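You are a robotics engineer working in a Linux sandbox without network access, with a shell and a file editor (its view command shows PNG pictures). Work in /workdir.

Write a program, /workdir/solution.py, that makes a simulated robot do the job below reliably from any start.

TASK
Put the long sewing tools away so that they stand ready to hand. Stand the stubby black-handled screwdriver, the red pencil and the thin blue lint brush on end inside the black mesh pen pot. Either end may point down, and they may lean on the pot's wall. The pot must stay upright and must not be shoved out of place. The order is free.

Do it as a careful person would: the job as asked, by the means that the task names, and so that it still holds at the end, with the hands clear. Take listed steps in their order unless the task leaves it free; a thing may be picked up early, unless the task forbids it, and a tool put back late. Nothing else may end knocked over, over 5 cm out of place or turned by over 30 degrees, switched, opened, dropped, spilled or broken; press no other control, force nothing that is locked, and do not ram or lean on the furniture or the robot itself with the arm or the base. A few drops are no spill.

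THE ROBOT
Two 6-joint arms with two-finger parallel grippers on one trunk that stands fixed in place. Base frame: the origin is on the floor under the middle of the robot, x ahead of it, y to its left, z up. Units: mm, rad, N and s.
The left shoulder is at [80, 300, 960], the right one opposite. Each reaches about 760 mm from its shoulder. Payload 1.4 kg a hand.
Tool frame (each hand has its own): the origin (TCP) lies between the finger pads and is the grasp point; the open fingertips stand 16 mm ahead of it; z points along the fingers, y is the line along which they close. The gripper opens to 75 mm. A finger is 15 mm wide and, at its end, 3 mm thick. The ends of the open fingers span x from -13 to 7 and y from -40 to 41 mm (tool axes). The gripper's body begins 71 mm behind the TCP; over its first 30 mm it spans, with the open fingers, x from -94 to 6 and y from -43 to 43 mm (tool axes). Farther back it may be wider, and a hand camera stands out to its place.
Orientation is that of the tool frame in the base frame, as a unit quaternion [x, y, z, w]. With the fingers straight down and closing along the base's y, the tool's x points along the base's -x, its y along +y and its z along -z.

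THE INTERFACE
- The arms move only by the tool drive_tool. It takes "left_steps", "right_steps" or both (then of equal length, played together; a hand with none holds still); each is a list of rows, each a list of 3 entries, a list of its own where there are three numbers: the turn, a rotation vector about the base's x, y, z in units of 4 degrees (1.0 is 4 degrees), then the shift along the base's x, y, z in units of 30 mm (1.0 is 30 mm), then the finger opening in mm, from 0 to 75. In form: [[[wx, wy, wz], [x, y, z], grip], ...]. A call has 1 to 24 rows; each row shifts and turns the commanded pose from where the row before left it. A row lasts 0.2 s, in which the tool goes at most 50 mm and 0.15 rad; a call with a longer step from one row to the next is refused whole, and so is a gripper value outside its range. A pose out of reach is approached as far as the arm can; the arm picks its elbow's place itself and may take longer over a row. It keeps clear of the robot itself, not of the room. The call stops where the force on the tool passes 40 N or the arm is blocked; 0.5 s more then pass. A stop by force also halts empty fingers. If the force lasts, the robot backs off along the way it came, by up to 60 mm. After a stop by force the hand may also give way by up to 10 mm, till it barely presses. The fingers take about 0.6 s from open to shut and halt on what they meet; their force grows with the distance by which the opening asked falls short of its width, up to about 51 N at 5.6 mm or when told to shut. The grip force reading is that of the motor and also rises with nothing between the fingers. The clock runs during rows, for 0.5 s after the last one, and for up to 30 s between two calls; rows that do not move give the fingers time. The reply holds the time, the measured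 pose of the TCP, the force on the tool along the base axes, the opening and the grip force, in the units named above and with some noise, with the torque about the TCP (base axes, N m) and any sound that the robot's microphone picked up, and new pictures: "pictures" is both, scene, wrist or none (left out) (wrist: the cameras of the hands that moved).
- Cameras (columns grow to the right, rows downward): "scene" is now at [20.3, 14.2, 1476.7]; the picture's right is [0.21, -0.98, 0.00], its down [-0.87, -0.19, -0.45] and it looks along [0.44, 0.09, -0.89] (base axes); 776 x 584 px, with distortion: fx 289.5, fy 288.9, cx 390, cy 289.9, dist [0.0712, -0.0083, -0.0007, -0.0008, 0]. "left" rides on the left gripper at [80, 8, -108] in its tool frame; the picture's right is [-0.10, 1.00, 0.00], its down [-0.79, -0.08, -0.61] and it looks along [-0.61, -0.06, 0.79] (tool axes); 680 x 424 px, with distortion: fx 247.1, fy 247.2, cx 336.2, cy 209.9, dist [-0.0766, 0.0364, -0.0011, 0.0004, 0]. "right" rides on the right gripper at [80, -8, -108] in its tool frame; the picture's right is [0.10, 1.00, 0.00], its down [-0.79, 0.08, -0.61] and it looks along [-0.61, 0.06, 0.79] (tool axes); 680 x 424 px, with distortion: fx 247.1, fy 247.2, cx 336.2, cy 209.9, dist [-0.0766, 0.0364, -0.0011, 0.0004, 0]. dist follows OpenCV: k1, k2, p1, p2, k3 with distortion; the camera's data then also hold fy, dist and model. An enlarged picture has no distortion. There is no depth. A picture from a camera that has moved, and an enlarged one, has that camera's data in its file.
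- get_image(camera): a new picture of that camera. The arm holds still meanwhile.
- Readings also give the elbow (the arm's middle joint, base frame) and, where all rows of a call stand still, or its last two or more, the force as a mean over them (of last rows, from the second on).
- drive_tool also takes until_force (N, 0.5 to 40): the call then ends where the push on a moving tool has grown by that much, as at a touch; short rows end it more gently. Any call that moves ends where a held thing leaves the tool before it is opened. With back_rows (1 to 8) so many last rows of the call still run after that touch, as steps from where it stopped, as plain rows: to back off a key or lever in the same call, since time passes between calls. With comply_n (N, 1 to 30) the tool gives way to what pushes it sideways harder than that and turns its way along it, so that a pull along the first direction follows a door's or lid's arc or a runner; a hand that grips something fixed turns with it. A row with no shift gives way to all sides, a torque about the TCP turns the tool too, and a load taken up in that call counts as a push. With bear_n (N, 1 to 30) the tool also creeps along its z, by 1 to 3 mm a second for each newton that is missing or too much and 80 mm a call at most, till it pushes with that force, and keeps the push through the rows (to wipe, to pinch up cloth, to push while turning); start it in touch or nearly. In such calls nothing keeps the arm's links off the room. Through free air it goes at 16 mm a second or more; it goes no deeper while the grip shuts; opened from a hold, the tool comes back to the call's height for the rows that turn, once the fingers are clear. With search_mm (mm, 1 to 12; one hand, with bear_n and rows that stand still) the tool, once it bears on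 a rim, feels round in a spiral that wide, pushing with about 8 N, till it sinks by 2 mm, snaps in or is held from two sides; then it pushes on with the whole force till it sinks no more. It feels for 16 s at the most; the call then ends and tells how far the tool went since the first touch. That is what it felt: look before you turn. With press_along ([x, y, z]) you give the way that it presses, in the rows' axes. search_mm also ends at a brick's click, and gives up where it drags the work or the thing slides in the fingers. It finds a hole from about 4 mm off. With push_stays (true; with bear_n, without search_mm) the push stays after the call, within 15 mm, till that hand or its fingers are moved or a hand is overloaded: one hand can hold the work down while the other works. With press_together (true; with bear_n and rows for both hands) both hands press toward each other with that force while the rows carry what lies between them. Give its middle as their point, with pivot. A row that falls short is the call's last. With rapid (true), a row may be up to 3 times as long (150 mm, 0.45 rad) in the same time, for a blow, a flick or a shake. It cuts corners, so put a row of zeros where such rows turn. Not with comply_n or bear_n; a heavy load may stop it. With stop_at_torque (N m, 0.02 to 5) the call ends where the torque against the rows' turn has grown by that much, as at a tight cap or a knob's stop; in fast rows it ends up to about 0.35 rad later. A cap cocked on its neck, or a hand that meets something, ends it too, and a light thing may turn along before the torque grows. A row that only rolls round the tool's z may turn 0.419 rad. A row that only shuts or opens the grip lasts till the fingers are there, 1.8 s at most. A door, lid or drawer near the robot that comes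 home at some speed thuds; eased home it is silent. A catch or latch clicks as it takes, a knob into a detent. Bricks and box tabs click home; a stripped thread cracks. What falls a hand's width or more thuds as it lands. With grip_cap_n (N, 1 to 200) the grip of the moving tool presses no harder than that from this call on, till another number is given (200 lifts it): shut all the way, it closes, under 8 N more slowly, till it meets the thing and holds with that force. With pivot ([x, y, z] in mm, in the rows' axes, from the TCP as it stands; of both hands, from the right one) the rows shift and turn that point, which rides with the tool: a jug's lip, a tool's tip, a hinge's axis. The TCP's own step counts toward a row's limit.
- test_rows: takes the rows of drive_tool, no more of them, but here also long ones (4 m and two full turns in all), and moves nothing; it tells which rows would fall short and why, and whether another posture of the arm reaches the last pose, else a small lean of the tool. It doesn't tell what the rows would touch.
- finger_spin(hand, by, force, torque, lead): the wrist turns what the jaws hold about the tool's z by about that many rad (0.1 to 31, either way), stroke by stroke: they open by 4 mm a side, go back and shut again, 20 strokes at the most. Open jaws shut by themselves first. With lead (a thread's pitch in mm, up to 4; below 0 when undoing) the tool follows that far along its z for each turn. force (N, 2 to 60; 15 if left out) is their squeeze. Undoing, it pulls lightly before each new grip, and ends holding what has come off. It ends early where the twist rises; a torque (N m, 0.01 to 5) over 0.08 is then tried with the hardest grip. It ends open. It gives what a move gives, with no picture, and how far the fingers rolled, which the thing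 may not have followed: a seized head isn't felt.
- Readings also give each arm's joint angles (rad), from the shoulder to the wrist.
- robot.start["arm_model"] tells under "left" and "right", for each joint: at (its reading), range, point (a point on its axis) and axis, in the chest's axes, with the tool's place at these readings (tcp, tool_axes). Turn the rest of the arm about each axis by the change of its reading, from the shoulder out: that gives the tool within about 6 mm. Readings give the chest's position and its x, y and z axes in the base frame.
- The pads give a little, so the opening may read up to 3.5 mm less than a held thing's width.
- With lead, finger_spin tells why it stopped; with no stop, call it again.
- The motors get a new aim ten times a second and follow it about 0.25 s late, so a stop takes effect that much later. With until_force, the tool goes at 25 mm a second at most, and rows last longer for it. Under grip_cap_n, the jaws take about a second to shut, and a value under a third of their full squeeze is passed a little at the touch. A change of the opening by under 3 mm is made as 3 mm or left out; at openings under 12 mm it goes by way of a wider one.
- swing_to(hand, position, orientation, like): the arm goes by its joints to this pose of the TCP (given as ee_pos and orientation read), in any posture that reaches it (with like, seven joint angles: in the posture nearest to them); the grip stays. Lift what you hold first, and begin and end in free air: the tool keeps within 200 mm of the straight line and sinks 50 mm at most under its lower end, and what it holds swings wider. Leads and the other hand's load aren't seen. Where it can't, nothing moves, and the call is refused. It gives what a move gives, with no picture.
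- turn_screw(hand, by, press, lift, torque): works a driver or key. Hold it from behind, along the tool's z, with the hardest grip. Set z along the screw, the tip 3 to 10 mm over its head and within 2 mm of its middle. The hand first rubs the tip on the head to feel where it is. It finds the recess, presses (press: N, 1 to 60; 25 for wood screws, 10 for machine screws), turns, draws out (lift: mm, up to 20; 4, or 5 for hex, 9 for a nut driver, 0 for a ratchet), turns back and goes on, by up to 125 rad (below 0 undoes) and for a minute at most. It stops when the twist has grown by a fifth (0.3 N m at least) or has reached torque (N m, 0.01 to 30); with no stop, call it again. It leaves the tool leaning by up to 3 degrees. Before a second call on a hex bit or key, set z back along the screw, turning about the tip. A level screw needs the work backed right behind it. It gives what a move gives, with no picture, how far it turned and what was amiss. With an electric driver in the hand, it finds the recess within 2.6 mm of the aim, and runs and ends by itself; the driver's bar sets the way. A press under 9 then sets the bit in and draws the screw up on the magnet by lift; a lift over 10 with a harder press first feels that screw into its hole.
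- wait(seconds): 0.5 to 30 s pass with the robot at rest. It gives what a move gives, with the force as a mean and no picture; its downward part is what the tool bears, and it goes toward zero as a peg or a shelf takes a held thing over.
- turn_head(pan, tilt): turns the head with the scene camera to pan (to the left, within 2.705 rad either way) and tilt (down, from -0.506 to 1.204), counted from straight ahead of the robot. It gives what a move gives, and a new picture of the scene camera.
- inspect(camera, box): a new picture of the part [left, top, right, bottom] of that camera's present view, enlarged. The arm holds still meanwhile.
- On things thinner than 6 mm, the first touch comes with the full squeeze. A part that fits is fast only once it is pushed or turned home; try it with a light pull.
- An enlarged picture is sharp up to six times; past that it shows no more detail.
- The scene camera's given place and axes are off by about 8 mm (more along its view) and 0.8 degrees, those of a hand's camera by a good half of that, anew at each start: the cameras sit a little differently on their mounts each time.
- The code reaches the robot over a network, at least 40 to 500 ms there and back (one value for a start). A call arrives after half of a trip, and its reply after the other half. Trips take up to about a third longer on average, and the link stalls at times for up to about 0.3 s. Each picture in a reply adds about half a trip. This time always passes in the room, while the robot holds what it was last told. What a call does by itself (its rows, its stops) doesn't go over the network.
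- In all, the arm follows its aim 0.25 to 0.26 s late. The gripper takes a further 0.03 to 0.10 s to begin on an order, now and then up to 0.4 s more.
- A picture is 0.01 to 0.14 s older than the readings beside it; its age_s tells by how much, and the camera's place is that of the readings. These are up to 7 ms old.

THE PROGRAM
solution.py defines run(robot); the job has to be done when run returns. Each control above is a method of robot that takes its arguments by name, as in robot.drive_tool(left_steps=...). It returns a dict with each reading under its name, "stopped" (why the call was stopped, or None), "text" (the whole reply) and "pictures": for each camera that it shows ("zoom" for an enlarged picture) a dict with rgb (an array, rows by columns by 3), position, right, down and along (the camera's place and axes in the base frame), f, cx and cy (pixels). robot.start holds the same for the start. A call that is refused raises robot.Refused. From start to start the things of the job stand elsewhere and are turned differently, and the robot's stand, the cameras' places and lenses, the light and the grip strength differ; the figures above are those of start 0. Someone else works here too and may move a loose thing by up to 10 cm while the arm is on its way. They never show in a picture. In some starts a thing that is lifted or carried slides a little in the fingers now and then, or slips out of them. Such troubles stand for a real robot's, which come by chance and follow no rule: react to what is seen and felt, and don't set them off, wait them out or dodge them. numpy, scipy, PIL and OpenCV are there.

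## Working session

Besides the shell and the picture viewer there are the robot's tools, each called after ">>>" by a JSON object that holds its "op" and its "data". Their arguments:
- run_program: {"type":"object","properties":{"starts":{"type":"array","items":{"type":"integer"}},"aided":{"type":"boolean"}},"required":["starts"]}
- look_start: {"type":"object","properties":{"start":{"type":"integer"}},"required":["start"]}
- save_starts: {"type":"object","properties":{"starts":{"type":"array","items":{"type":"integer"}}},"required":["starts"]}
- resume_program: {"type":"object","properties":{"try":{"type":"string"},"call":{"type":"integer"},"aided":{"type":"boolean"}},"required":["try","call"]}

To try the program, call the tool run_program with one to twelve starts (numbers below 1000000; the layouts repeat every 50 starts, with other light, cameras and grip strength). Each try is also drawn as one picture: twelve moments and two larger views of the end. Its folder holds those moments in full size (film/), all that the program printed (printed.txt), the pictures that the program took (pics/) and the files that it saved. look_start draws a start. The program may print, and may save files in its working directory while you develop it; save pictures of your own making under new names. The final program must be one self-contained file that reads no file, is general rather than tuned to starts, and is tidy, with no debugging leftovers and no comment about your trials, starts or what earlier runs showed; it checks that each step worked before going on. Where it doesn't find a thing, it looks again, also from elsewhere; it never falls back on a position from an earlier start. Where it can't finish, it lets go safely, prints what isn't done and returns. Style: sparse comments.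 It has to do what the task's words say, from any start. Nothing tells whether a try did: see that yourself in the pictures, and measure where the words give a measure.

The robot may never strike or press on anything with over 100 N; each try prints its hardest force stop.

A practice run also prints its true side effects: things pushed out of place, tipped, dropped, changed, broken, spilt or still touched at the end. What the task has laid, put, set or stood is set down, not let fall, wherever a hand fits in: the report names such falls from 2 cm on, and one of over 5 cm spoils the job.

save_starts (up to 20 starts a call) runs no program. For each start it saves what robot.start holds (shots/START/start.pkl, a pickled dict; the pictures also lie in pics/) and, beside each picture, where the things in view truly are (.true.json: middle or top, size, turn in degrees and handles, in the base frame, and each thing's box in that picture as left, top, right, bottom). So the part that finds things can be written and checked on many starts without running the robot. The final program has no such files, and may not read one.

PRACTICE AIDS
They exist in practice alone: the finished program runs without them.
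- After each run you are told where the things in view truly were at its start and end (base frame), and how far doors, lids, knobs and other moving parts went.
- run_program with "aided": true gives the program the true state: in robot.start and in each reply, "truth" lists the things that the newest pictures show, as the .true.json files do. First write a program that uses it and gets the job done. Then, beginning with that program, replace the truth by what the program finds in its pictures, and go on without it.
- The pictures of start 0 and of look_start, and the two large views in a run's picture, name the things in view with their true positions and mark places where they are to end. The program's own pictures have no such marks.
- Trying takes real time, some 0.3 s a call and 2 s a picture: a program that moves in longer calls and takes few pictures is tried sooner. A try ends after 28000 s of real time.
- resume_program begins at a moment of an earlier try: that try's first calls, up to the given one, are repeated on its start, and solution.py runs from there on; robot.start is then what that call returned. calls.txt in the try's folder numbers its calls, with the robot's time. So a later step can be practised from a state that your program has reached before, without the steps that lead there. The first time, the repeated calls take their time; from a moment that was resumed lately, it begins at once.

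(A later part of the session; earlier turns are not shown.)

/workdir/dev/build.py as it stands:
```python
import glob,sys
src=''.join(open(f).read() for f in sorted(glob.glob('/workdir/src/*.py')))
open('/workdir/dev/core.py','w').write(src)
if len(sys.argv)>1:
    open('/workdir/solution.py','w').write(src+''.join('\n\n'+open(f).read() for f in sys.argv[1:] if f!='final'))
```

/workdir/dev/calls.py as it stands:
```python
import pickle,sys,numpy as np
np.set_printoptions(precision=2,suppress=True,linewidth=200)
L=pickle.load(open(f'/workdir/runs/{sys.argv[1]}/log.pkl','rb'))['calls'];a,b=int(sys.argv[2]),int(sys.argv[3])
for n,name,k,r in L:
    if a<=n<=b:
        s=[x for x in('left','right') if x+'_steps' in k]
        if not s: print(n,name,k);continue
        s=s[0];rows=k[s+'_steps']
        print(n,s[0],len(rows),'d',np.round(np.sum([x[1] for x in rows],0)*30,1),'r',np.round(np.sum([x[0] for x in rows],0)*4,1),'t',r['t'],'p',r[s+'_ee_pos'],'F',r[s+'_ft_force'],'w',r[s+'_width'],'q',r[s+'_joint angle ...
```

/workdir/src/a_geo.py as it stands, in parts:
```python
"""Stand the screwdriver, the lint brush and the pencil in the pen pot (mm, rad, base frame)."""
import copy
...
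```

```bash
cd /workdir; for r in 051_start49; do echo == $r; awk '/POT GRASP screwdriver/{print; exit} {print}' runs/$r/trace.txt | grep -v "find_pot\|pencil\|lint brush\|grip 0.00 -> 0.00\|mount" | sed 's/np.float64//; s/ tilt [0-9]*//; s/screwdriver/sd/' | cut -c1-175; done; python3 dev/calls.py 051_start49 17 30 | cut -c1-170; echo; python3 dev/calls.py 049_start49 19 26 | cut -c1-170
```

```text
== 051_start49
[5] find_lying v3 sd [694.4 -67.8 796.1] yaw -141 score 27.3 q 0.60 0.99  true [696.0, -65.0, 797.0] yaw -140.0 tilt 20
[5] find_lying v4 sd [696.  -68.6 793.9] yaw -139 score 30.0 q 0.65 1.00  true [696.0, -65.0, 797.0] yaw -140.0 tilt 20
[5] SHIFT sd Grasp right s24 w1 p-36 l32 ([490.0, -240.0], -105, (0.03), 52)
[7] find_lying v5 sd [682.1 -69.3 805.3] yaw -144 score 20.7 q 0.68 1.00  true [696.0, -65.0, 797.0] yaw -140.0 tilt 20
[9] reach err [-1.2 -1.2 -2.4]
[16] lower True at [665.3 -83.2 797.1] off [2.4 0.1] to 763.48 tips 787.51 F 3.20
[17] fit_lying v6 sd [685.2 -69.3 804.8] yaw -145 score 4.1 q 0.69 1.00 moved [ 3.1  0.  -4. ] [ 4.4 -6.3 -0.9] 
[18] grip 0.00 -> 5.40
[19] picked [-20.3  -0.   12.5] -44 plan [-23.1   0.   16.8] offset [-12.5  -3. ] w 5.40
[20] STOPPED stopped in row 4 (right hand): the held thing left the tool; the commanded pose is now the measured one
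[20] SETBACK the sd is not in the fingers
[23] find_lying v7 sd [714.2 -77.7 789.3] yaw 20 score 12.5 q 0.37 0.98  true [682.0, -96.0, 797.0] yaw -142.0 tilt 45
[23] find_lying v8 sd [666.9 -99.1 794.3] yaw -151 score 31.2 q 0.69 1.00  true [682.0, -96.0, 797.0] yaw -142.0 tilt 45
[23] SHIFT sd Grasp right s24 w1 p-36 l8 ([448.0, -340.0], 90, (0.05), 63)
[25] find_lying v9 sd [666.7 -98.8 805. ] yaw -150 score 17.9 q 0.68 1.00  true [682.0, -96.0, 797.0] yaw -142.0 tilt 45
[37] lower True at [ 647.6 -108.8  788.7] off [1.5 2.1] to 757.23 tips 786.23 F 4.60
[38] fit_lying v10 sd [675.1 -97.  804.6] yaw -144 score 3.1 q 0.49 1.00 moved [ 8.4  1.9 -0.8] [ 1.2 -1.1  5.7] 
[39] grip 0.00 -> 5.40
[40] picked [-20.2  -0.   12.9] -42 plan [-23.1   0.   16.8] offset [-12.9  -2.3] w 5.40
[57] lower True at [ 448.2 -316.7  778.9] off [ 0.2 -0.7] to 755.00 tips 778.79 F 8.30
[58] grip 32.00 -> 32.10
[66] find_lying v12 sd [ 440.6 -353.8  793.3] yaw 92 score 24.6 q 0.56 1.00  true [446.0, -354.0, 797.0] yaw 96.0 tilt 42
[66] POT GRASP sd Grasp right s31 w-1 p28 l0 room 0.59 gap 58.70
17 get_image {'camera': 'right'}
18 r 2 d [0. 0. 0.] r [0. 0. 0.] t 161.1 p [658.1, -84.9, 806.2] F [-4.3, -2.0, 0.8] w 5.4 q [0.463, 1.159, 0.0, 0.935, 0.279, 1.911, -0.48] 
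19 r 7 d [ 0.  0. 60.] r [0. 0. 0.] t 163.4 p [649.5, -89.7, 836.2] F [-9.9, -4.7, -2.2] w 5.4 q [0.463, 1.124, 0.0, 0.853, 0.464, 1.909, -0.482] 
20 r 24 d [-188.4 -207.1   -3. ] r [  25.6    0.8 -116.4] t 167.7 p [635.6, -112.0, 850.3] F [-0.5, -0.5, -0.9] w 0.0 q [0.431, 1.038, 0.0, 0.93, 0.51, 1.937, -0.258] STO
21 r 21 d [-218.6 -302.7  283.9] r [  0.1 -43.9  49.6] t 173.0 p [418.0, -416.2, 1132.3] F [1.5, -2.8, 2.0] w 0.0 q [-0.7, -0.218, 0.0, 1.95, 0.553, 0.346, -1.752] 
22 inspect {'camera': 'scene', 'box': [138, 183, 421, 396]}
23 inspect {'camera': 'scene', 'box': [356, 184, 638, 396]}
24 r 21 d [ 220.8  309.2 -277.7] r [ 12.3  58.3 -39.1] t 193.4 p [638.7, -108.8, 864.0] F [-1.9, -1.3, -0.6] w 59.7 q [0.339, 1.03, 0.0, 0.84, 0.621, 1.581, -0.222] 
25 get_image {'camera': 'right'}
26 r 3 d [  3.2  -4.  -27.2] r [-0.2  0.5  1.2] t 196.0 p [642.2, -107.5, 839.5] F [-7.5, -2.5, 1.2] w 35.7 q [0.335, 1.073, 0.0, 0.852, 0.569, 1.566, -0.239] 
27 r 1 d [-0.3 -5.3 -2.7] r [-0.1  0.2  0.1] t 197.1 p [641.1, -114.2, 830.6] F [-6.7, -2.2, -0.5] w 35.7 q [0.325, 1.077, 0.0, 0.876, 0.555, 1.564, -0.244] 
28 r 1 d [0.9 1.5 6.2] r [0. 0. 0.] t 198.2 p [641.7, -113.4, 836.5] F [-9.2, -2.1, -0.8] w 35.7 q [0.326, 1.075, 0.0, 0.855, 0.578, 1.564, -0.244] 
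29 r 2 d [  0.   0. -14.] r [0. 0. 0.] t 199.4 p [645.4, -112.3, 831.9] F [0.1, 0.6, 0.9] w 35.7 q [0.325, 1.087, 0.0, 0.855, 0.552, 1.564, -0.244] 
30 r 1 d [-2.2 -0.3 -4. ] r [0. 0. 0.] t 200.5 p [639.5, -114.5, 818.2] F [8.8, 3.1, 0.3] w 35.7 q [0.325, 1.089, 0.0, 0.901, 0.527, 1.564, -0.244] 

19 r 2 d [0. 0. 0.] r [0. 0. 0.] t 161.1 p [655.4, -86.3, 806.5] F [-6.3, -3.0, 2.1] w 5.1 q [0.461, 1.133, 0.0, 0.993, 0.241, 1.901, -0.487] 
20 r 7 d [ 0.  0. 60.] r [0. 0. 0.] t 163.4 p [644.3, -91.9, 832.3] F [-0.7, -0.9, -2.9] w 5.1 q [0.461, 1.087, 0.0, 0.939, 0.412, 1.899, -0.489] 
21 r 24 d [-182.7 -198.6    9.1] r [  29.6    2.  -116.2] t 170.9 p [466.1, -284.5, 854.6] F [7.7, 1.4, -1.2] w 5.1 q [0.173, 0.6, 0.0, 1.56, 0.995, 2.154, 1.562] 
22 r 3 d [-20.5 -17.7  -9.1] r [-1.8 -0.3 -9.8] t 172.3 p [448.5, -301.2, 846.5] F [5.4, 2.6, -1.3] w 5.1 q [0.148, 0.599, 0.0, 1.606, 1.044, 2.175, 1.745] 
23 r 2 d [ -0.5  -3.3 -12. ] r [-0.9 -0.4 -0.3] t 173.6 p [447.5, -304.6, 838.6] F [2.3, 1.2, -0.3] w 5.1 q [0.145, 0.599, 0.0, 1.641, 1.002, 2.185, 1.749] 
24 r 1 d [ 0.5  0.1 -4.1] r [-0.4  0.2 -0.1] t 174.8 p [446.6, -305.6, 836.6] F [-4.4, -0.6, -0.3] w 5.1 q [0.145, 0.606, 0.0, 1.641, 1.004, 2.192, 1.756] 
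25 r 2 d [  0.   0. -14.] r [0. 0. 0.] t 176.1 p [449.8, -304.8, 827.4] F [-0.5, 0.0, 1.7] w 0.0 q [0.148, 0.625, 0.0, 1.649, 0.967, 2.194, 1.761] 
26 r 2 d [0. 0. 0.] r [0. 0. 0.] t 177.6 p [449.4, -306.5, 826.6] F [0.3, 0.6, 0.7] w 20.1 q [0.148, 0.627, 0.0, 1.655, 0.962, 2.206, 1.761] 
```

```bash
cd /workdir; rm -rf src_v8; cp -r src src_v8; python3 dev/build.py dev/hook.py; ls runs | sed 's/.*start//' | sort -n | uniq | tr '\n' ' '
```

```text
0 1 2 4 5 6 7 8 10 11 12 13 14 16 19 20 21 22 23 24 26 27 28 30 31 32 33 34 35 36 37 38 39 40 41 42 43 44 45 46 47 48 49 50 52 53 54 58 59 63 65 67 68 71 74 75 76 77 79 82 84 85 87 99 101 105 107 118 120 122 135 149 185 235 
```

>>> {"op": "run_program", "data": {"starts": [393,397,399,314,329,322,305,311,317,326]}}

```text
start 393: the program ran to its end; ended at 419 s after 300 calls; force stops 0; side effects: none; picture: runs/052_start393/film.png
truly, at the start (base frame, mm): stubby screwdriver middle [638.0, -169.0, 796.0], turned -18.0 degrees; pen pot middle [510.0, 83.0, 829.0], turned -30.0 degrees; pencil middle [593.0, 113.0, 784.0], turned 97.0 degrees; lint brush middle [626.0, -40.0, 784.0], turned -56.0 degrees; marking chalk middle [774.0, 311.0, 783.0], turned -70.0 degrees; marking chalk middle [771.0, 239.0, 783.0], turned -20.0 degrees; calico swatch middle [774.0, -183.0, 780.0], its own corners [[707.0, -131.0, 781.0], [711.0, -230.0, 780.0], [840.0, -232.0, 780.0], [835.0, -134.0, 781.0]], 100% lying open; cotton swatch middle [783.0, 97.0, 780.0], its own corners [[729.0, 162.0, 780.0], [711.0, 65.0, 782.0], [836.0, 34.0, 780.0], [854.0, 131.0, 780.0]], 100% lying open
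truly, at the end (base frame, mm): stubby screwdriver middle [519.0, 93.0, 831.0], turned 75.0 degrees; pen pot middle [511.0, 83.0, 829.0], turned -30.0 degrees; pencil middle [496.0, 110.0, 869.0], turned 102.0 degrees; lint brush middle [505.0, 87.0, 835.0], turned -117.0 degrees
truly, parts that move: front machine threader grip turns from 0 (shut) to 10 (open) degrees: -0 at the start, -0 to -0 on the way, -0 at the end; front machine needle bar slides from 0 (shut) to 32 (open) mm: 0 at the start, 0 to 0 on the way, 0 at the end; front machine needle clamp screw turns from 0 (shut) to 180 (open) degrees: 0 at the start, 0 to 0 on the way, 0 at the end; front machine presser foot slides from 0 (shut) to 9 (open) mm: -0 at the start, -0 to -0 on the way, -0 at the end
All three tools stand in the pot.

start 397: the program ran to its end; ended at 610 s after 367 calls; force stops 0; side effects: none; picture: runs/052_start397/film.png
truly, at the start (base frame, mm): stubby screwdriver middle [537.0, -228.0, 796.0], turned -138.0 degrees; pen pot middle [583.0, -98.0, 829.0], turned -6.0 degrees; pencil middle [581.0, 134.0, 784.0], turned 9.0 degrees; lint brush middle [605.0, -322.0, 784.0], turned 171.0 degrees; marking chalk middle [724.0, 261.0, 783.0], turned -70.0 degrees; calico swatch middle [724.0, -233.0, 780.0], its own corners [[657.0, -181.0, 781.0], [661.0, -280.0, 780.0], [790.0, -282.0, 780.0], [785.0, -184.0, 781.0]], 100% lying open; marking chalk middle [721.0, 189.0, 783.0], turned -20.0 degrees; denim swatch middle [723.0, -94.0, 781.0], its own corners [[671.0, -28.0, 781.0], [650.0, -124.0, 781.0], [774.0, -157.0, 781.0], [795.0, -61.0, 781.0]], 100% lying open; cotton swatch middle [733.0, 47.0, 780.0], its own corners [[679.0,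 112.0, 780.0], [661.0, 15.0, 782.0], [786.0, -16.0, 780.0], [804.0, 81.0, 780.0]], 100% lying open
truly, at the end (base frame, mm): stubby screwdriver middle [591.0, -75.0, 830.0], turned 70.0 degrees; pen pot middle [584.0, -95.0, 829.0], turned -5.0 degrees; pencil middle [597.0, -79.0, 858.0], turned -82.0 degrees; lint brush middle [579.0, -94.0, 834.0], turned -107.0 degrees
truly, parts that move: front machine threader grip turns from 0 (shut) to 10 (open) degrees: -0 at the start, -0 to -0 on the way, -0 at the end; front machine needle bar slides from 0 (shut) to 32 (open) mm: 0 at the start, 0 to 0 on the way, 0 at the end; front machine presser foot slides from 0 (shut) to 9 (open) mm: -0 at the start, -0 to -0 on the way, -0 at the end; front machine take-up lever slides from 0 (shut) to 46 (open) mm: 0 at the start, 0 to 0 on the way, 0 at the end; tweezers leg turns from 0 (shut) to 3 (open) degrees: -0 at the start, -0 to -0 on the way, -0 at the end
Trying again: the screwdriver may have been moved
All three tools stand in the pot.

start 399: the program ran to its end; ended at 496 s after 310 calls; force stops 0; side effects: none; picture: runs/052_start399/film.png
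truly, at the start (base frame, mm): stubby screwdriver middle [585.0, -37.0, 796.0], turned -149.0 degrees; pen pot middle [443.0, 52.0, 829.0], turned -18.0 degrees; pencil middle [540.0, 258.0, 784.0], turned 173.0 degrees; lint brush middle [534.0, -282.0, 784.0], turned 69.0 degrees; marking chalk middle [724.0, 311.0, 783.0], turned -70.0 degrees; marking chalk middle [721.0, 239.0, 783.0], turned -20.0 degrees; calico swatch middle [724.0, -183.0, 780.0], its own corners [[657.0, -131.0, 781.0], [661.0, -230.0, 780.0], [790.0, -232.0, 780.0], [785.0, -134.0, 781.0]], 100% lying open; cotton swatch middle [733.0, 97.0, 780.0], its own corners [[679.0, 162.0, 780.0], [661.0, 65.0, 782.0], [786.0, 34.0, 780.0], [804.0, 131.0, 780.0]], 100% lying open; denim swatch middle [723.0, -44.0, 781.0], its own corners [[671.0, 22.0, 781.0], [650.0, -74.0, 781.0], [774.0, -107.0, 781.0], [795.0, -11.0, 781.0]], 100% lying open
truly, at the end (base frame, mm): stubby screwdriver middle [454.0, 42.0, 832.0], turned -38.0 degrees; pen pot middle [443.0, 52.0, 829.0], turned -18.0 degrees; pencil middle [450.0, 38.0, 856.0], turned -69.0 degrees; lint brush middle [440.0, 75.0, 843.0], turned 33.0 degrees
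truly, parts that move: front machine tension dial turns from 0 (shut) to 200 (open) degrees: 80 at the start, 80 to 80 on the way, 80 at the end; tweezers leg turns from 0 (shut) to 3 (open) degrees: -0 at the start, -0 to -0 on the way, -0 at the end; front machine stitch length dial turns from 0 (shut) to 120 (open) degrees: 40 at the start, 40 to 40 on the way, 40 at the end; front machine presser foot slides from 0 (shut) to 9 (open) mm: -0 at the start, -0 to -0 on the way, -0 at the end; front machine stitch dial turns from 0 (shut) to 180 (open) degrees: 0 at the start, 0 to 0 on the way, 0 at the end; front machine reverse lever slides from 0 (shut) to 13 (open) mm: -0 at the start, -0 to -0 on the way, -0 at the end
All three tools stand in the pot.

start 314: the program ran to its end; ended at 689 s after 418 calls; force stops 0; side effects: none; picture: runs/052_start314/film.png
truly, at the start (base frame, mm): stubby screwdriver middle [488.0, -309.0, 796.0], turned 153.0 degrees; pen pot middle [488.0, -48.0, 829.0], turned -32.0 degrees; pencil middle [543.0, 178.0, 784.0], turned 28.0 degrees; lint brush middle [603.0, -207.0, 784.0], turned -30.0 degrees; marking chalk middle [774.0, 261.0, 783.0], turned -70.0 degrees; marking chalk middle [771.0, 189.0, 783.0], turned -20.0 degrees
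truly, at the end (base frame, mm): stubby screwdriver middle [492.0, -45.0, 831.0], turned -67.0 degrees; pen pot middle [488.0, -48.0, 829.0], turned -32.0 degrees; pencil middle [485.0, -72.0, 859.0], turned 136.0 degrees; lint brush middle [485.0, -57.0, 842.0], turned -131.0 degrees
truly, parts that move: front machine bobbin cover slides from 0 (shut) to 32 (open) mm: 0 at the start, 0 to 0 on the way, 0 at the end; front machine threader grip turns from 0 (shut) to 10 (open) degrees: -0 at the start, -0 to -0 on the way, -0 at the end; front machine needle bar slides from 0 (shut) to 32 (open) mm: 0 at the start, 0 to 0 on the way, 0 at the end; front machine presser foot slides from 0 (shut) to 9 (open) mm: -0 at the start, -0 to -0 on the way, -0 at the end; tweezers leg turns from 0 (shut) to 3 (open) degrees: -0 at the start, -0 to -0 on the way, -0 at the end; front machine needle clamp screw turns from 0 (shut) to 180 (open) degrees: 0 at the start, 0 to 0 on the way, 0 at the end; front machine reverse lever slides from 0 (shut) to 13 (open) mm: -0 at the start, -0 to -0 on the way, -0 at the end; front machine stitch length dial turns from 0 (shut) to 120 (open) degrees: 40 at the start, 40 to 40 on the way, 40 at the end
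Trying again: the screwdriver is not in the fingers
Trying again: the lint brush may have been moved
All three tools stand in the pot.

start 329: the program ran to its end; ended at 496 s after 346 calls; force stops 0; side effects: none; picture: runs/052_start329/film.png
truly, at the start (base frame, mm): stubby screwdriver middle [455.0, -12.0, 796.0], turned -3.0 degrees; pen pot middle [593.0, -5.0, 829.0], turned -116.0 degrees; pencil middle [488.0, 283.0, 784.0], turned 18.0 degrees; lint brush middle [560.0, -202.0, 784.0], turned 79.0 degrees; marking chalk middle [724.0, 311.0, 783.0], turned -70.0 degrees; marking chalk middle [721.0, 239.0, 783.0], turned -20.0 degrees; calico swatch middle [724.0, -183.0, 780.0], its own corners [[657.0, -131.0, 781.0], [661.0, -230.0, 780.0], [790.0, -232.0, 780.0], [785.0, -134.0, 781.0]], 100% lying open; cotton swatch middle [733.0, 97.0, 780.0], its own corners [[679.0, 162.0, 780.0], [661.0, 65.0, 782.0], [786.0, 34.0, 780.0], [804.0, 131.0, 780.0]], 100% lying open; denim swatch middle [723.0, -44.0, 781.0], its own corners [[671.0, 22.0, 781.0], [650.0, -74.0, 781.0], [774.0, -107.0, 781.0], [795.0, -11.0, 781.0]], 100% lying open
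truly, at the end (base frame, mm): stubby screwdriver middle [597.0, 10.0, 832.0], turned 72.0 degrees; pen pot middle [593.0, -5.0, 829.0], turned -116.0 degrees; pencil middle [610.0, 4.0, 857.0], turned -112.0 degrees; lint brush middle [592.0, -5.0, 834.0], turned -123.0 degrees
truly, parts that move: front machine tension dial turns from 0 (shut) to 200 (open) degrees: 80 at the start, 80 to 80 on the way, 80 at the end; front machine take-up lever slides from 0 (shut) to 46 (open) mm: 0 at the start, 0 to 0 on the way, 0 at the end; front machine presser foot slides from 0 (shut) to 9 (open) mm: -0 at the start, -0 to -0 on the way, -0 at the end; tweezers leg turns from 0 (shut) to 3 (open) degrees: -0 at the start, -0 to -0 on the way, -0 at the end; front machine stitch dial turns from 0 (shut) to 180 (open) degrees: 0 at the start, 0 to 0 on the way, 0 at the end; front machine stitch length dial turns from 0 (shut) to 120 (open) degrees: 40 at the start, 40 to 40 on the way, 40 at the end
Trying again: the pencil is not in the fingers
All three tools stand in the pot.

start 322: the program ran to its end; ended at 395 s after 265 calls; force stops 0; side effects: none; picture: runs/052_start322/film.png
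truly, at the start (base frame, mm): stubby screwdriver middle [428.0, -263.0, 796.0], turned -41.0 degrees; pen pot middle [510.0, -15.0, 829.0], turned -92.0 degrees; pencil middle [471.0, 272.0, 784.0], turned 117.0 degrees; lint brush middle [589.0, -109.0, 784.0], turned -81.0 degrees; marking chalk middle [724.0, 311.0, 783.0], turned -70.0 degrees; marking chalk middle [721.0, 239.0, 783.0], turned -20.0 degrees; calico swatch middle [724.0, -183.0, 780.0], its own corners [[657.0, -131.0, 781.0], [661.0, -230.0, 780.0], [790.0, -232.0, 780.0], [785.0, -134.0, 781.0]], 100% lying open; cotton swatch middle [733.0, 97.0, 780.0], its own corners [[679.0, 162.0, 780.0], [661.0, 65.0, 782.0], [786.0, 34.0, 780.0], [804.0, 131.0, 780.0]], 100% lying open; denim swatch middle [723.0, -44.0, 781.0], its own corners [[671.0, 22.0, 781.0], [650.0, -74.0, 781.0], [774.0, -107.0, 781.0], [795.0, -11.0, 781.0]], 100% lying open
truly, at the end (base frame, mm): stubby screwdriver middle [512.0, -1.0, 831.0], turned -123.0 degrees; pen pot middle [507.0, -9.0, 829.0], turned -87.0 degrees; pencil middle [515.0, -31.0, 870.0], turned 74.0 degrees; lint brush middle [497.0, -24.0, 843.0], turned 168.0 degrees
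truly, parts that move: front machine take-up lever slides from 0 (shut) to 46 (open) mm: 0 at the start, 0 to 0 on the way, 0 at the end; front machine bobbin cover slides from 0 (shut) to 32 (open) mm: 0 at the start, 0 to 0 on the way, 0 at the end; front machine threader grip turns from 0 (shut) to 10 (open) degrees: -0 at the start, -0 to -0 on the way, -0 at the end; front machine needle bar slides from 0 (shut) to 32 (open) mm: 0 at the start, 0 to 0 on the way, 0 at the end; front machine presser foot slides from 0 (shut) to 9 (open) mm: -0 at the start, -0 to -0 on the way, -0 at the end; front machine tension dial turns from 0 (shut) to 200 (open) degrees: 80 at the start, 80 to 80 on the way, 80 at the end; tweezers leg turns from 0 (shut) to 3 (open) degrees: -0 at the start, -0 to -0 on the way, -0 at the end; front machine stitch dial turns from 0 (shut) to 180 (open) degrees: 0 at the start, 0 to 0 on the way, 0 at the end
Trying again: the pencil is not between the fingers
All three tools stand in the pot.

start 305: the program ran to its end; ended at 549 s after 345 calls; force stops 0; side effects: none; picture: runs/052_start305/film.png
truly, at the start (base frame, mm): stubby screwdriver middle [489.0, -121.0, 796.0], turned -44.0 degrees; pen pot middle [462.0, 56.0, 829.0], turned -172.0 degrees; pencil middle [558.0, 299.0, 784.0], turned 150.0 degrees; lint brush middle [619.0, -159.0, 784.0], turned -114.0 degrees; marking chalk middle [724.0, 311.0, 783.0], turned -70.0 degrees; marking chalk middle [721.0, 239.0, 783.0], turned -20.0 degrees; calico swatch middle [724.0, -183.0, 780.0], its own corners [[657.0, -131.0, 781.0], [661.0, -230.0, 780.0], [790.0, -232.0, 780.0], [785.0, -134.0, 781.0]], 100% lying open; cotton swatch middle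 [733.0, 97.0, 780.0], its own corners [[679.0, 162.0, 780.0], [661.0, 65.0, 782.0], [786.0, 34.0, 780.0], [804.0, 131.0, 780.0]], 100% lying open; denim swatch middle [723.0, -44.0, 781.0], its own corners [[671.0, 22.0, 781.0], [650.0, -74.0, 781.0], [774.0, -107.0, 781.0], [795.0, -11.0, 781.0]], 100% lying open
truly, at the end (base frame, mm): stubby screwdriver middle [474.0, 80.0, 831.0], turned 40.0 degrees; pen pot middle [465.0, 73.0, 829.0], turned -173.0 degrees; pencil middle [439.0, 54.0, 869.0], turned -153.0 degrees; lint brush middle [479.0, 66.0, 836.0], turned -119.0 degrees
truly, parts that move: front machine bobbin cover slides from 0 (shut) to 32 (open) mm: 0 at the start, 0 to 0 on the way, 0 at the end; front machine threader grip turns from 0 (shut) to 10 (open) degrees: -0 at the start, -0 to -0 on the way, -0 at the end; front machine needle bar slides from 0 (shut) to 32 (open) mm: 0 at the start, 0 to 0 on the way, 0 at the end; front machine presser foot slides from 0 (shut) to 9 (open) mm: -0 at the start, -0 to -0 on the way, -0 at the end
Trying again: the lint brush may have been moved
All three tools stand in the pot.

start 311: the program ran to its end; ended at 875 s after 485 calls; force stops 0; side effects: none; picture: runs/052_start311/film.png
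truly, at the start (base frame, mm): stubby screwdriver middle [603.0, -177.0, 796.0], turned 47.0 degrees; pen pot middle [620.0, -67.0, 829.0], turned -106.0 degrees; pencil middle [503.0, 39.0, 784.0], turned 21.0 degrees; lint brush middle [512.0, -203.0, 784.0], turned 87.0 degrees; marking chalk middle [774.0, 261.0, 783.0], turned -70.0 degrees; calico swatch middle [774.0, -233.0, 780.0], its own corners [[707.0, -181.0, 781.0], [711.0, -280.0, 780.0], [840.0, -282.0, 780.0], [835.0, -184.0, 781.0]], 100% lying open; marking chalk middle [771.0, 189.0, 783.0], turned -20.0 degrees; denim swatch middle [773.0, -94.0, 781.0], its own corners [[721.0, -28.0, 781.0], [700.0, -124.0, 781.0], [824.0, -157.0, 781.0], [845.0, -61.0, 781.0]], 100% lying open
truly, at the end (base frame, mm): stubby screwdriver middle [627.0, -56.0, 832.0], turned 69.0 degrees; pen pot middle [618.0, -68.0, 829.0], turned -103.0 degrees; pencil middle [611.0, -89.0, 858.0], turned 23.0 degrees; lint brush middle [616.0, -67.0, 834.0], turned -114.0 degrees
truly, parts that move: front machine bobbin cover slides from 0 (shut) to 32 (open) mm: 0 at the start, 0 to 0 on the way, 0 at the end; front machine threader grip turns from 0 (shut) to 10 (open) degrees: -0 at the start, -0 to -0 on the way, -0 at the end; front machine presser foot slides from 0 (shut) to 9 (open) mm: -0 at the start, -0 to -0 on the way, -0 at the end; tweezers leg turns from 0 (shut) to 3 (open) degrees: -0 at the start, -0 to -0 on the way, -0 at the end
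Trying again: the screwdriver may have been moved
Trying again: the screwdriver is not in the fingers
Trying again: the screwdriver is not in the fingers
All three tools stand in the pot.

start 317: the program ran to its end; ended at 526 s after 339 calls; force stops 0; side effects: none; picture: runs/052_start317/film.png
truly, at the start (base frame, mm): stubby screwdriver middle [642.0, -203.0, 796.0], turned -10.0 degrees; pen pot middle [583.0, 41.0, 829.0], turned -169.0 degrees; pencil middle [613.0, 261.0, 784.0], turned 171.0 degrees; lint brush middle [512.0, -107.0, 784.0], turned 169.0 degrees; marking chalk middle [771.0, 289.0, 783.0], turned -20.0 degrees; marking chalk middle [774.0, 361.0, 783.0], turned -70.0 degrees; calico swatch middle [774.0, -133.0, 780.0], its own corners [[707.0, -81.0, 781.0], [711.0, -180.0, 780.0], [840.0, -182.0, 780.0], [835.0, -84.0, 781.0]], 100% lying open; cotton swatch middle [783.0, 147.0, 780.0], its own corners [[729.0, 212.0, 780.0], [711.0, 115.0, 782.0], [836.0, 84.0, 780.0], [854.0, 181.0, 780.0]], 100% lying open
truly, at the end (base frame, mm): stubby screwdriver middle [593.0, 53.0, 832.0], turned 34.0 degrees; pen pot middle [583.0, 41.0, 829.0], turned -169.0 degrees; pencil middle [564.0, 56.0, 861.0], turned 111.0 degrees; lint brush middle [594.0, 38.0, 837.0], turned -120.0 degrees
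truly, parts that move: front machine bobbin cover slides from 0 (shut) to 32 (open) mm: 0 at the start, 0 to 0 on the way, 0 at the end; front machine threader grip turns from 0 (shut) to 10 (open) degrees: -0 at the start, -0 to -0 on the way, -0 at the end; front machine needle bar slides from 0 (shut) to 32 (open) mm: 0 at the start, 0 to 0 on the way, 0 at the end; front machine presser foot slides from 0 (shut) to 9 (open) mm: -0 at the start, -0 to -0 on the way, -0 at the end; tweezers leg turns from 0 (shut) to 3 (open) degrees: -0 at the start, -0 to -0 on the way, -0 at the end; front machine take-up lever slides from 0 (shut) to 46 (open) mm: 0 at the start, 0 to 0 on the way, 0 at the end
Trying again: the lint brush may have been moved
All three tools stand in the pot.

start 326: the program ran to its end; ended at 609 s after 347 calls; force stops 0; side effects: none; picture: runs/052_start326/film.png
truly, at the start (base frame, mm): stubby screwdriver middle [659.0, -91.0, 796.0], turned 122.0 degrees; pen pot middle [499.0, 25.0, 829.0], turned 61.0 degrees; pencil middle [626.0, 211.0, 784.0], turned -115.0 degrees; lint brush middle [606.0, -213.0, 784.0], turned -166.0 degrees; marking chalk middle [771.0, 289.0, 783.0], turned -20.0 degrees; marking chalk middle [774.0, 361.0, 783.0], turned -70.0 degrees; calico swatch middle [774.0, -133.0, 780.0], its own corners [[707.0, -81.0, 781.0], [711.0, -180.0, 780.0], [840.0, -182.0, 780.0], [835.0, -84.0, 781.0]], 100% lying open; cotton swatch middle [783.0, 147.0, 780.0], its own corners [[729.0, 212.0, 780.0], [711.0, 115.0, 782.0], [836.0, 84.0, 780.0], [854.0, 181.0, 780.0]], 100% lying open
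truly, at the end (base frame, mm): stubby screwdriver middle [509.0, 47.0, 830.0], turned 40.0 degrees; pen pot middle [499.0, 26.0, 829.0], turned 62.0 degrees; pencil middle [479.0, 40.0, 862.0], turned 112.0 degrees; lint brush middle [505.0, 23.0, 835.0], turned -114.0 degrees
truly, parts that move: front machine bobbin cover slides from 0 (shut) to 32 (open) mm: 0 at the start, 0 to 0 on the way, 0 at the end; front machine threader grip turns from 0 (shut) to 10 (open) degrees: -0 at the start, -0 to -0 on the way, -0 at the end; front machine needle bar slides from 0 (shut) to 32 (open) mm: 0 at the start, 0 to 0 on the way, 0 at the end; front machine presser foot slides from 0 (shut) to 9 (open) mm: -0 at the start, -0 to -0 on the way, -0 at the end; front machine tension dial turns from 0 (shut) to 200 (open) degrees: 80 at the start, 80 to 80 on the way, 80 at the end; tweezers leg turns from 0 (shut) to 3 (open) degrees: -0 at the start, -0 to -0 on the way, -0 at the end; front machine stitch dial turns from 0 (shut) to 180 (open) degrees: 0 at the start, 0 to 0 on the way, 0 at the end; front machine needle clamp screw turns from 0 (shut) to 180 (open) degrees: 0 at the start, 0 to 0 on the way, 0 at the end
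All three tools stand in the pot.
```

```bash
cd /workdir && ls && ls src && python3 dev/build.py final && wc solution.py && awk 'length>120' solution.py | wc -l && ls runs | tail -15
```

```text
dev
dev7
pics
runs
shots
solution.py
solution_v6_final.py
solution_v7_final.py
src
src_v1
src_v2
src_v3
src_v4
src_v5
src_v6
src_v7
src_v8
start0
a_geo.py
b_see.py
c_plan.py
d_arm.py
e_job.py
 1498  8589 70050 solution.py
0
049_start49
050_start149
050_start49
050_start99
051_start49
052_start305
052_start311
052_start314
052_start317
052_start322
052_start326
052_start329
052_start393
052_start397
052_start399
```

```bash
cd /workdir && ls runs/052_start305 && cat runs/052_start305/trace.txt | cut -c1-220 | head -150
```

```text
calls.txt
film
film.png
log.pkl
pics
printed.txt
solution.py
trace.txt
v00.jpg
v01.jpg
v02.jpg
v03.jpg
v04.jpg
v05.jpg
v06.jpg
v07.jpg
v08.jpg
v09.jpg
v10.jpg
v11.jpg
v12.jpg
v13.jpg
v14.jpg
v15.jpg
v16.jpg
v17.jpg
v18.jpg
v19.jpg
v20.jpg
v21.jpg
v22.jpg
v23.jpg
v24.jpg
v25.jpg
v26.jpg
v27.jpg
v28.jpg
v29.jpg
v30.jpg
v31.jpg
v32.jpg
v33.jpg
v34.jpg
v35.jpg
v36.jpg
v37.jpg
v38.jpg
v39.jpg
v40.jpg
v41.jpg
v42.jpg
v43.jpg
v44.jpg
v45.jpg
v46.jpg
v47.jpg
v48.jpg
v49.jpg
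v50.jpg
v51.jpg
v52.jpg
v53.jpg
v54.jpg
v55.jpg
v56.jpg
v57.jpg
v58.jpg
v59.jpg
v60.jpg
v61.jpg
v62.jpg
v63.jpg
v64.jpg
v65.jpg
v66.jpg
v67.jpg
v68.jpg
v69.jpg
v70.jpg
v71.jpg
v72.jpg
v73.jpg
v74.jpg
v75.jpg
v76.jpg
v77.jpg
v78.jpg
v79.jpg
v80.jpg
v81.jpg
v82.jpg
v83.jpg
v84.jpg
v85.jpg
[3] grip 0.00 -> 0.00
[6] grip 0.00 -> 0.00
[9] find_lying v3 pencil [547.5 300.6 783.6] yaw 150 tilt 90 score 106.4 q 0.95 1.00  
[9] find_lying v4 lint brush [ 609.9 -151.8  783.6] yaw -115 tilt 88 score 77.8 q 0.92 1.00  
[9] find_lying v4 screwdriver [ 475.4 -112.6  796.3] yaw -46 tilt 90 score 35.1 q 0.71 1.00  
[9] SHIFT screwdriver Grasp right s-27 w-1 p6 l0 ([463.0, -200.0], -90, np.float64(0.18), 47)
[12] mount v5 [ 1.3 -2.7  1.9] 0.49
[12] find_lying v5 screwdriver [ 479.4 -113.8  797.5] yaw -45 tilt 84 score 21.0 q 0.50 1.00  
[13] reach err [0.1 1.4 2.1]
[23] lower True at [463.9 -93.2 782.1] off [3.4 1.5] to 755.00 tips 781.38 F 6.10
[24] fit_lying v6 screwdriver [ 480.7 -116.3  794.9] yaw -45 tilt 84 score 7.2 q 0.30 1.00 moved [ 1.3 -2.5  0. ] [-0.  -0.1  0.6] 
[25] grip 0.00 -> 35.10
[26] picked [-28.7  -0.    0.3] 180 plan [-26.7   0.   -3.2] offset [ 3.7 -1.7] w 35.10
[39] lower True at [ 452.5 -173.4  782.3] off [ 0.5 -0.4] to 755.00 tips 781.90 F 6.10
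[40] grip 54.46 -> 54.10
[46] grip 0.00 -> 0.00
[48] find_lying v7 pencil [551.5 298.7 783.6] yaw 150 tilt 89 score 106.5 q 0.95 1.00  
[48] find_lying v8 lint brush [ 613.7 -153.6  783.6] yaw -116 tilt 88 score 76.3 q 0.90 1.00  
[48] find_lying v8 screwdriver [ 443.3 -202.7  797.2] yaw -97 tilt 89 score 26.3 q 0.53 1.00  
[48] POT GRASP screwdriver Grasp right s31 w-1 p28 l0 room 0.52 gap 136.07
[51] mount v9 [ 2.4 -3.   0.5] 0.47
[51] find_lying v9 screwdriver [ 453.7 -210.5  795.3] yaw -94 tilt 83 score 48.7 q 0.86 1.00  
[62] lower True at [ 451.5 -241.4  785.8] off [-0.1 -0.2] to 755.00 tips 785.74 F 6.00
[63] fit_lying v10 screwdriver [ 454.5 -213.2  796. ] yaw -94 tilt 78 score 46.3 q 0.84 1.00 moved [ 0.8 -2.7 -2.7] [ 5.3 -0.3 -0.3] 
[64] grip 0.00 -> 5.50
[65] picked [25.6  0.  20.9] -163 plan [31.1  0.  16. ] offset [12.7 -9.6] w 5.50
[68] find_pot v11 [461.7  54.  780. ] 0.60
[69] side v12 [ -4.3 -28.1  18.3] [-5.9  3.8] 0.72
[70] side v13 [-0.3  1.   0.6] [-5.7  3.9] 0.77
[70] entry yaw 68 slant 59 + 0 lean 14 spot [4. 8. 4.] end [70.6  0.  34.7] room 0.43
[74] find_pot v14 [461.7  54.1 780. ] 0.58
[74] carried v14 score 20.34 turn [ 0.1  0.5 -0.4] tip moved [ 1.4 -4.8 -5.9] ERR 
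[74] entry yaw 68 slant 59 + 0 lean 14 spot [4. 8. 4.] end [70.7 -0.5 34.2] room 0.43
[79] find_pot v16 [462.   54.1 780. ] 0.54
[79] carried v16 score 15.41 turn [-1.6 -7.8  5.2] tip moved [-0.4  3.   5.2] ERR 
[79] entry yaw 68 slant 52 + 0 lean 14 spot [-4.  6.  4.] end [66.9  6.5 43.5] room 0.29
[83] find_pot v18 [461.9  54.1 780. ] 0.54
[83] carried v18 score 18.68 turn [ 0.3 -1.6 -0.3] tip moved [ 0.8 -0.1 -0.4] ERR 
[83] entry yaw 68 slant 50 + 0 lean 14 spot [-4.  6.  4.] end [66.1  5.9 45.3] room 0.25
[83] line_up bias [-3.1 14.5 -0.8] w 5.50
[98] lower False at [454.2  73.5 797.7] off [-0.6 -1.1] to 799.21 tips 862.87 F 0.60
[100] lower False at [454.6  75.2 789.8] off [-0.2  0.6] to 789.21 tips 855.07 F 2.00
[101] grip 14.50 -> 14.60
[106] grip 0.00 -> 0.00
[108] find_pot v21 [462.2  61.6 780. ] 0.35
[109] find_pot v22 [461.9  61.4 780. ] 0.56
[110] side v23 [ -4.4 -27.4  18. ] [-5.8  4. ] 0.74
[111] side v24 [-0.3  0.7  0.3] [-5.5  3.9] 0.77
[112] side v25 [-7.8 12.3 16.2] [ 1.9 -0.8] 0.75
[113] side v26 [-0.5 -0.8  0. ] [ 2. -1.] 0.76
[113] standing [22, 24, 26] screwdriver score 39.68 [ 2.  18.3 49.1] lean 17 [9, 2, 28] ERR 
[113] find_lying v20 pencil [555.7 294.9 783.6] yaw 150 tilt 90 score 106.9 q 0.95 1.00  
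[113] find_lying v21 lint brush [ 618.3 -157.4  783.6] yaw -117 tilt 87 score 74.5 q 0.89 1.00  
[113] SHIFT lint brush Grasp right s20 w1 p-36 l0 ([486.0, -240.0], -75, np.float64(0.07), 180)
[115] mount v27 [ 2.2 -2.9  0.8] 0.46
[115] find_lying v27 lint brush [ 620.3 -154.1  787.6] yaw -113 tilt 90 score 36.7 q 0.75 1.00  
[125] lower True at [ 610.9 -172.8  782.5] off [-1.4 -0.3] to 755.00 tips 782.36 F 5.30
[126] fit_lying v28 lint brush [ 628.4 -133.2  786. ] yaw -115 tilt 85 score 11.5 q 0.54 1.00 moved [ 8.1 20.9  0. ] [-5.1  2.2 -2. ] 
[130] reach err [-0.7  0.5 -3.7]
[138] lower True at [ 622.8 -150.6  783.7] off [2.2 0.5] to 755.00 tips 783.45 F 4.30
[139] fit_lying v29 lint brush [ 636.  -119.2  787. ] yaw -114 tilt 85 score 4.5 q 0.38 1.00 moved [ 7.6 14.   0. ] [ 0.5 -0.1  1.4] 
[140] grip 0.00 -> 6.30
[141] picked [-23.6  -0.   32.7] -41 plan [-12.3   0.   24.8] offset [10.1 -2.3] w 6.30
[152] lower True at [ 491.4 -257.6  782.8] off [0.2 1.7] to 755.00 tips 782.76 F 4.10
[153] grip 32.00 -> 32.10
[158] grip 0.00 -> 0.00
[160] find_pot v31 [464.3  65.  780. ] 0.34
[161] find_pot v32 [463.8  64.7 780. ] 0.56
[162] side v33 [ -6.2 -30.8  17.9] [-5.7  3.9] 0.74
[163] side v34 [-0.3  0.9  0.4] [-5.5  3.8] 0.77
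[164] side v35 [-9.6  8.8 16. ] [ 1.9 -0.9] 0.74
[165] side v36 [-0.5 -0.8  0.1] [ 1.9 -0.9] 0.76
[165] standing [32, 34, 36] screwdriver score 28.04 [ 3.  25.2 46.4] lean 26 [0, -2, 30] ERR 
[165] find_lying v30 pencil [557.9 298.  783.6] yaw 150 tilt 89 score 106.1 q 0.95 1.00  
[165] find_lying v31 lint brush [ 497.5 -259.9  783.6] yaw -71 tilt 87 score 72.1 q 0.95 1.00  
[165] POT GRASP lint brush Grasp right s-45 w1 p25 l0 room 0.39 gap 64.08
[167] mount v37 [ 2.1 -2.9  1. ] 0.43
[167] find_lying v37 lint brush [ 471.5 -173.6  786.6] yaw -73 tilt 86 score 51.3 q 0.74 0.94  
[167] SETBACK the lint brush may have been moved
[169] grip 0.00 -> 0.00
[171] find_pot v39 [464.3  65.  780. ] 0.34
[172] find_pot v40 [463.8  64.7 780. ] 0.56
[173] side v41 [ -6.2 -31.   17.9] [-5.8  3.8] 0.72
[174] side v42 [-0.3  0.7  0.4] [-5.5  3.9] 0.75
[175] side v43 [-10.2   8.7  15.8] [ 1.9 -0.8] 0.74
[176] side v44 [-0.5 -0.7  0.2] [ 1.8 -0.8] 0.76
[176] standing [40, 42, 44] screwdriver score 29.00 [ 2.9 24.8 46.3] lean 26 [0, -1, 31] ERR 
[176] find_lying v38 pencil [558.4 297.7 783.6] yaw 150 tilt 90 score 106.2 q 0.95 1.00  
[176] find_lying v39 lint brush [ 476.4 -166.3  783.6] yaw -71 tilt 87 score 75.2 q 0.94 1.00  
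[176] POT GRASP lint brush Grasp right s-45 w1 p10 l0 room 0.27 gap 28.73
[178] mount v45 [ 2.3 -2.9  0.4] 0.42
[178] find_lying v45 lint brush [ 468.3 -166.8  786.6] yaw -73 tilt 87 score 63.4 q 0.80 1.00  
[189] lower True at [ 455.8 -123.1  777. ] off [0.3 0.7] to 755.00 tips 776.84 F 4.60
[190] fit_lying v46 lint brush [ 468.5 -170.1  780.4] yaw -74 tilt 85 score 65.9 q 0.94 0.87 moved [ 0.2 -3.2  0. ] [-1.9 -0.6 -0.2] 
[191] grip 0.00 -> 6.50
[192] picked [43.8 -0.  20.9] 5 plan [41.6  0.  20.3] offset [ 2.  -2.9] w 6.50
[194] find_pot v47 [461.   64.5 780. ] 0.59
[195] side v48 [ -3.3 -31.   17.9] [-5.6  4. ] 0.72
[196] side v49 [-0.6  1.7  1. ] [-5.8  4.2] 0.77
[196] entry yaw 68 slant 71 + 0 lean 14 spot [  8. -20.   4.] end [102.6  -0.   26. ] room 0.49
[200] find_pot v50 [461.   64.5 780. ] 0.61
[200] carried v50 score 58.30 turn [ 0.2 -6.9 -2.2] tip moved [ 7.1  9.9 -9.5] ERR 
[200] entry yaw 68 slant 71 + 0 lean 7 spot [  4. -20.   4.] end [100.6  -3.9  38.4] room 0.61
[204] find_pot v52 [461.   64.5 780. ] 0.58
[204] carried v52 score 54.61 turn [-0.  -0.3  0.1] tip moved [-1.2  2.5  0.3] ERR 
[204] entry yaw 68 slant 71 + 0 lean 7 spot [  4. -20.   4.] end [100.5  -3.8  39. ] room 0.60
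[204] line_up bias [ 2.4 -1.8  6.8] w 6.50
[221] lower False at [466.5  43.8 801.9] off [-1.1 -0.3] to 806.75 tips 898.65 F 1.50
[224] lower False at [468.2  43.4 792.6] off [0.8 0.5] to 792.75 tips 889.35 F 1.70
[225] grip 20.50 -> 20.30
[230] grip 0.00 -> 0.00
[232] find_pot v55 [460.8  68.6 780. ] 0.32
[233] find_pot v56 [460.8  68.3 780. ] 0.55
[234] side v57 [ -3.4 -29.8  17.9] [-5.6  4. ] 0.70
[235] side v58 [-0.4  1.   0.6] [-5.5  4. ] 0.73
[236] side v59 [-6.7  9.2 16.4] [ 1.9 -0.9] 0.72
[237] side v60 [-0.6 -0.8  0.2] [ 1.8 -0.9] 0.74
[237] standing [56, 58, 60] screwdriver score 19.92 [12.4 18.5 50. ] lean 12 [8, -1, 13] ERR 
[237] standing [56, 58, 60] lint brush score 59.59 [14.  -6.8 55.7] lean 29 [15, 3, 41] ERR 
[237] find_lying v54 pencil [554.9 297.7 783.6] yaw 150 tilt 90 score 105.9 q 0.94 1.00  
[237] SHIFT pencil Grasp left s0 w1 p-18 l0 ([471.0, 280.0], 105, np.float64(0.19), 148)
[239] mount v61 [ 2.1 -1.3 -2.2] 0.52
[239] find_lying v61 pencil [548.9 298.9 787.6] yaw 152 tilt 84 score 69.8 q 0.76 1.00  
[251] lower True at [549.5 300.  776.8] off [0.6 1. ] to 755.00 tips 776.78 F 6.90
[252] fit_lying v62 pencil [553.6 302.2 780.4] yaw 153 tilt 86 score 32.2 q 0.58 1.00 moved [4.7 3.3 0. ] [-1.  -2.1  0.5] 
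[253] grip 0.00 -> 5.50
[254] picked [ 2.8  0.  12.5] -22 plan [ 4.9  0.  12.6] offset [ 0.9 -1.3] w 5.50
[270] lower True at [479.  279.5 776.3] off [ 1.  -0.5] to 755.00 tips 776.24 F 9.50
[271] grip 32.00 -> 31.50
[276] grip 0.00 -> 0.00
[278] find_pot v64 [457.7  68.6 780. ] 0.32
[279] find_pot v65 [457.4  68.6 780. ] 0.55
[280] side v66 [  0.6 -29.1  18.8] [-5.8  4. ] 0.70
[281] side v67 [ 0.  -1.  -0.5] [-5.7  4.2] 0.73
[282] side v68 [-4.   8.4 16.8] [ 2.  -0.8] 0.72
[283] side v69 [-0.6 -0.2 -0.1] [ 1.8 -1. ] 0.75
[283] standing [65, 67, 69] screwdriver score 20.87 [13.1 19.2 50.2] lean 11 [8, -1, 14] ERR 
[283] standing [65, 67, 69] lint brush score 60.62 [14.1 -6.8 55.7] lean 29 [15, 4, 41] ERR 
[283] find_lying v63 pencil [482.  273.  783.6] yaw 100 tilt 90 score 107.4 q 0.94 1.00  
[283] POT GRASP pencil Grasp left s54 w-1 p25 l0 room 0.46 gap 171.79
[286] mount v70 [ 2.1 -1.2 -6.6] 0.46
[286] find_lying v70 pencil [490.4 273.8 781.9] yaw 104 tilt 88 score 42.8 q 0.47 0.99  
[289] reach err [-1.9 -1.2 -1.4]
[298] lower True at [476.  325.5 782.4] off [-1.7 -0.7] to 755.00 tips 782.17 F 5.70
[299] fit_lying v71 pencil [494.6 275.3 785.8] yaw 104 tilt 89 score 49.6 q 0.56 0.87 moved [4.3 1.5 0. ] [1.  0.3 0.1] 
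[300] grip 0.00 -> 5.70
[301] picked [45.4 -0.  35.1] -155 plan [46.5  0.  35.6] offset [12.  -1.5] w 5.70
[304] find_pot v72 [460.7  69.  780. ] 0.55
[305] side v73 [-7.5  9.  16.5] [ 1.9 -0.9] 0.71
[306] side v74 [-0.7 -1.4  0.4] [ 1.8 -0.9] 0.75
```

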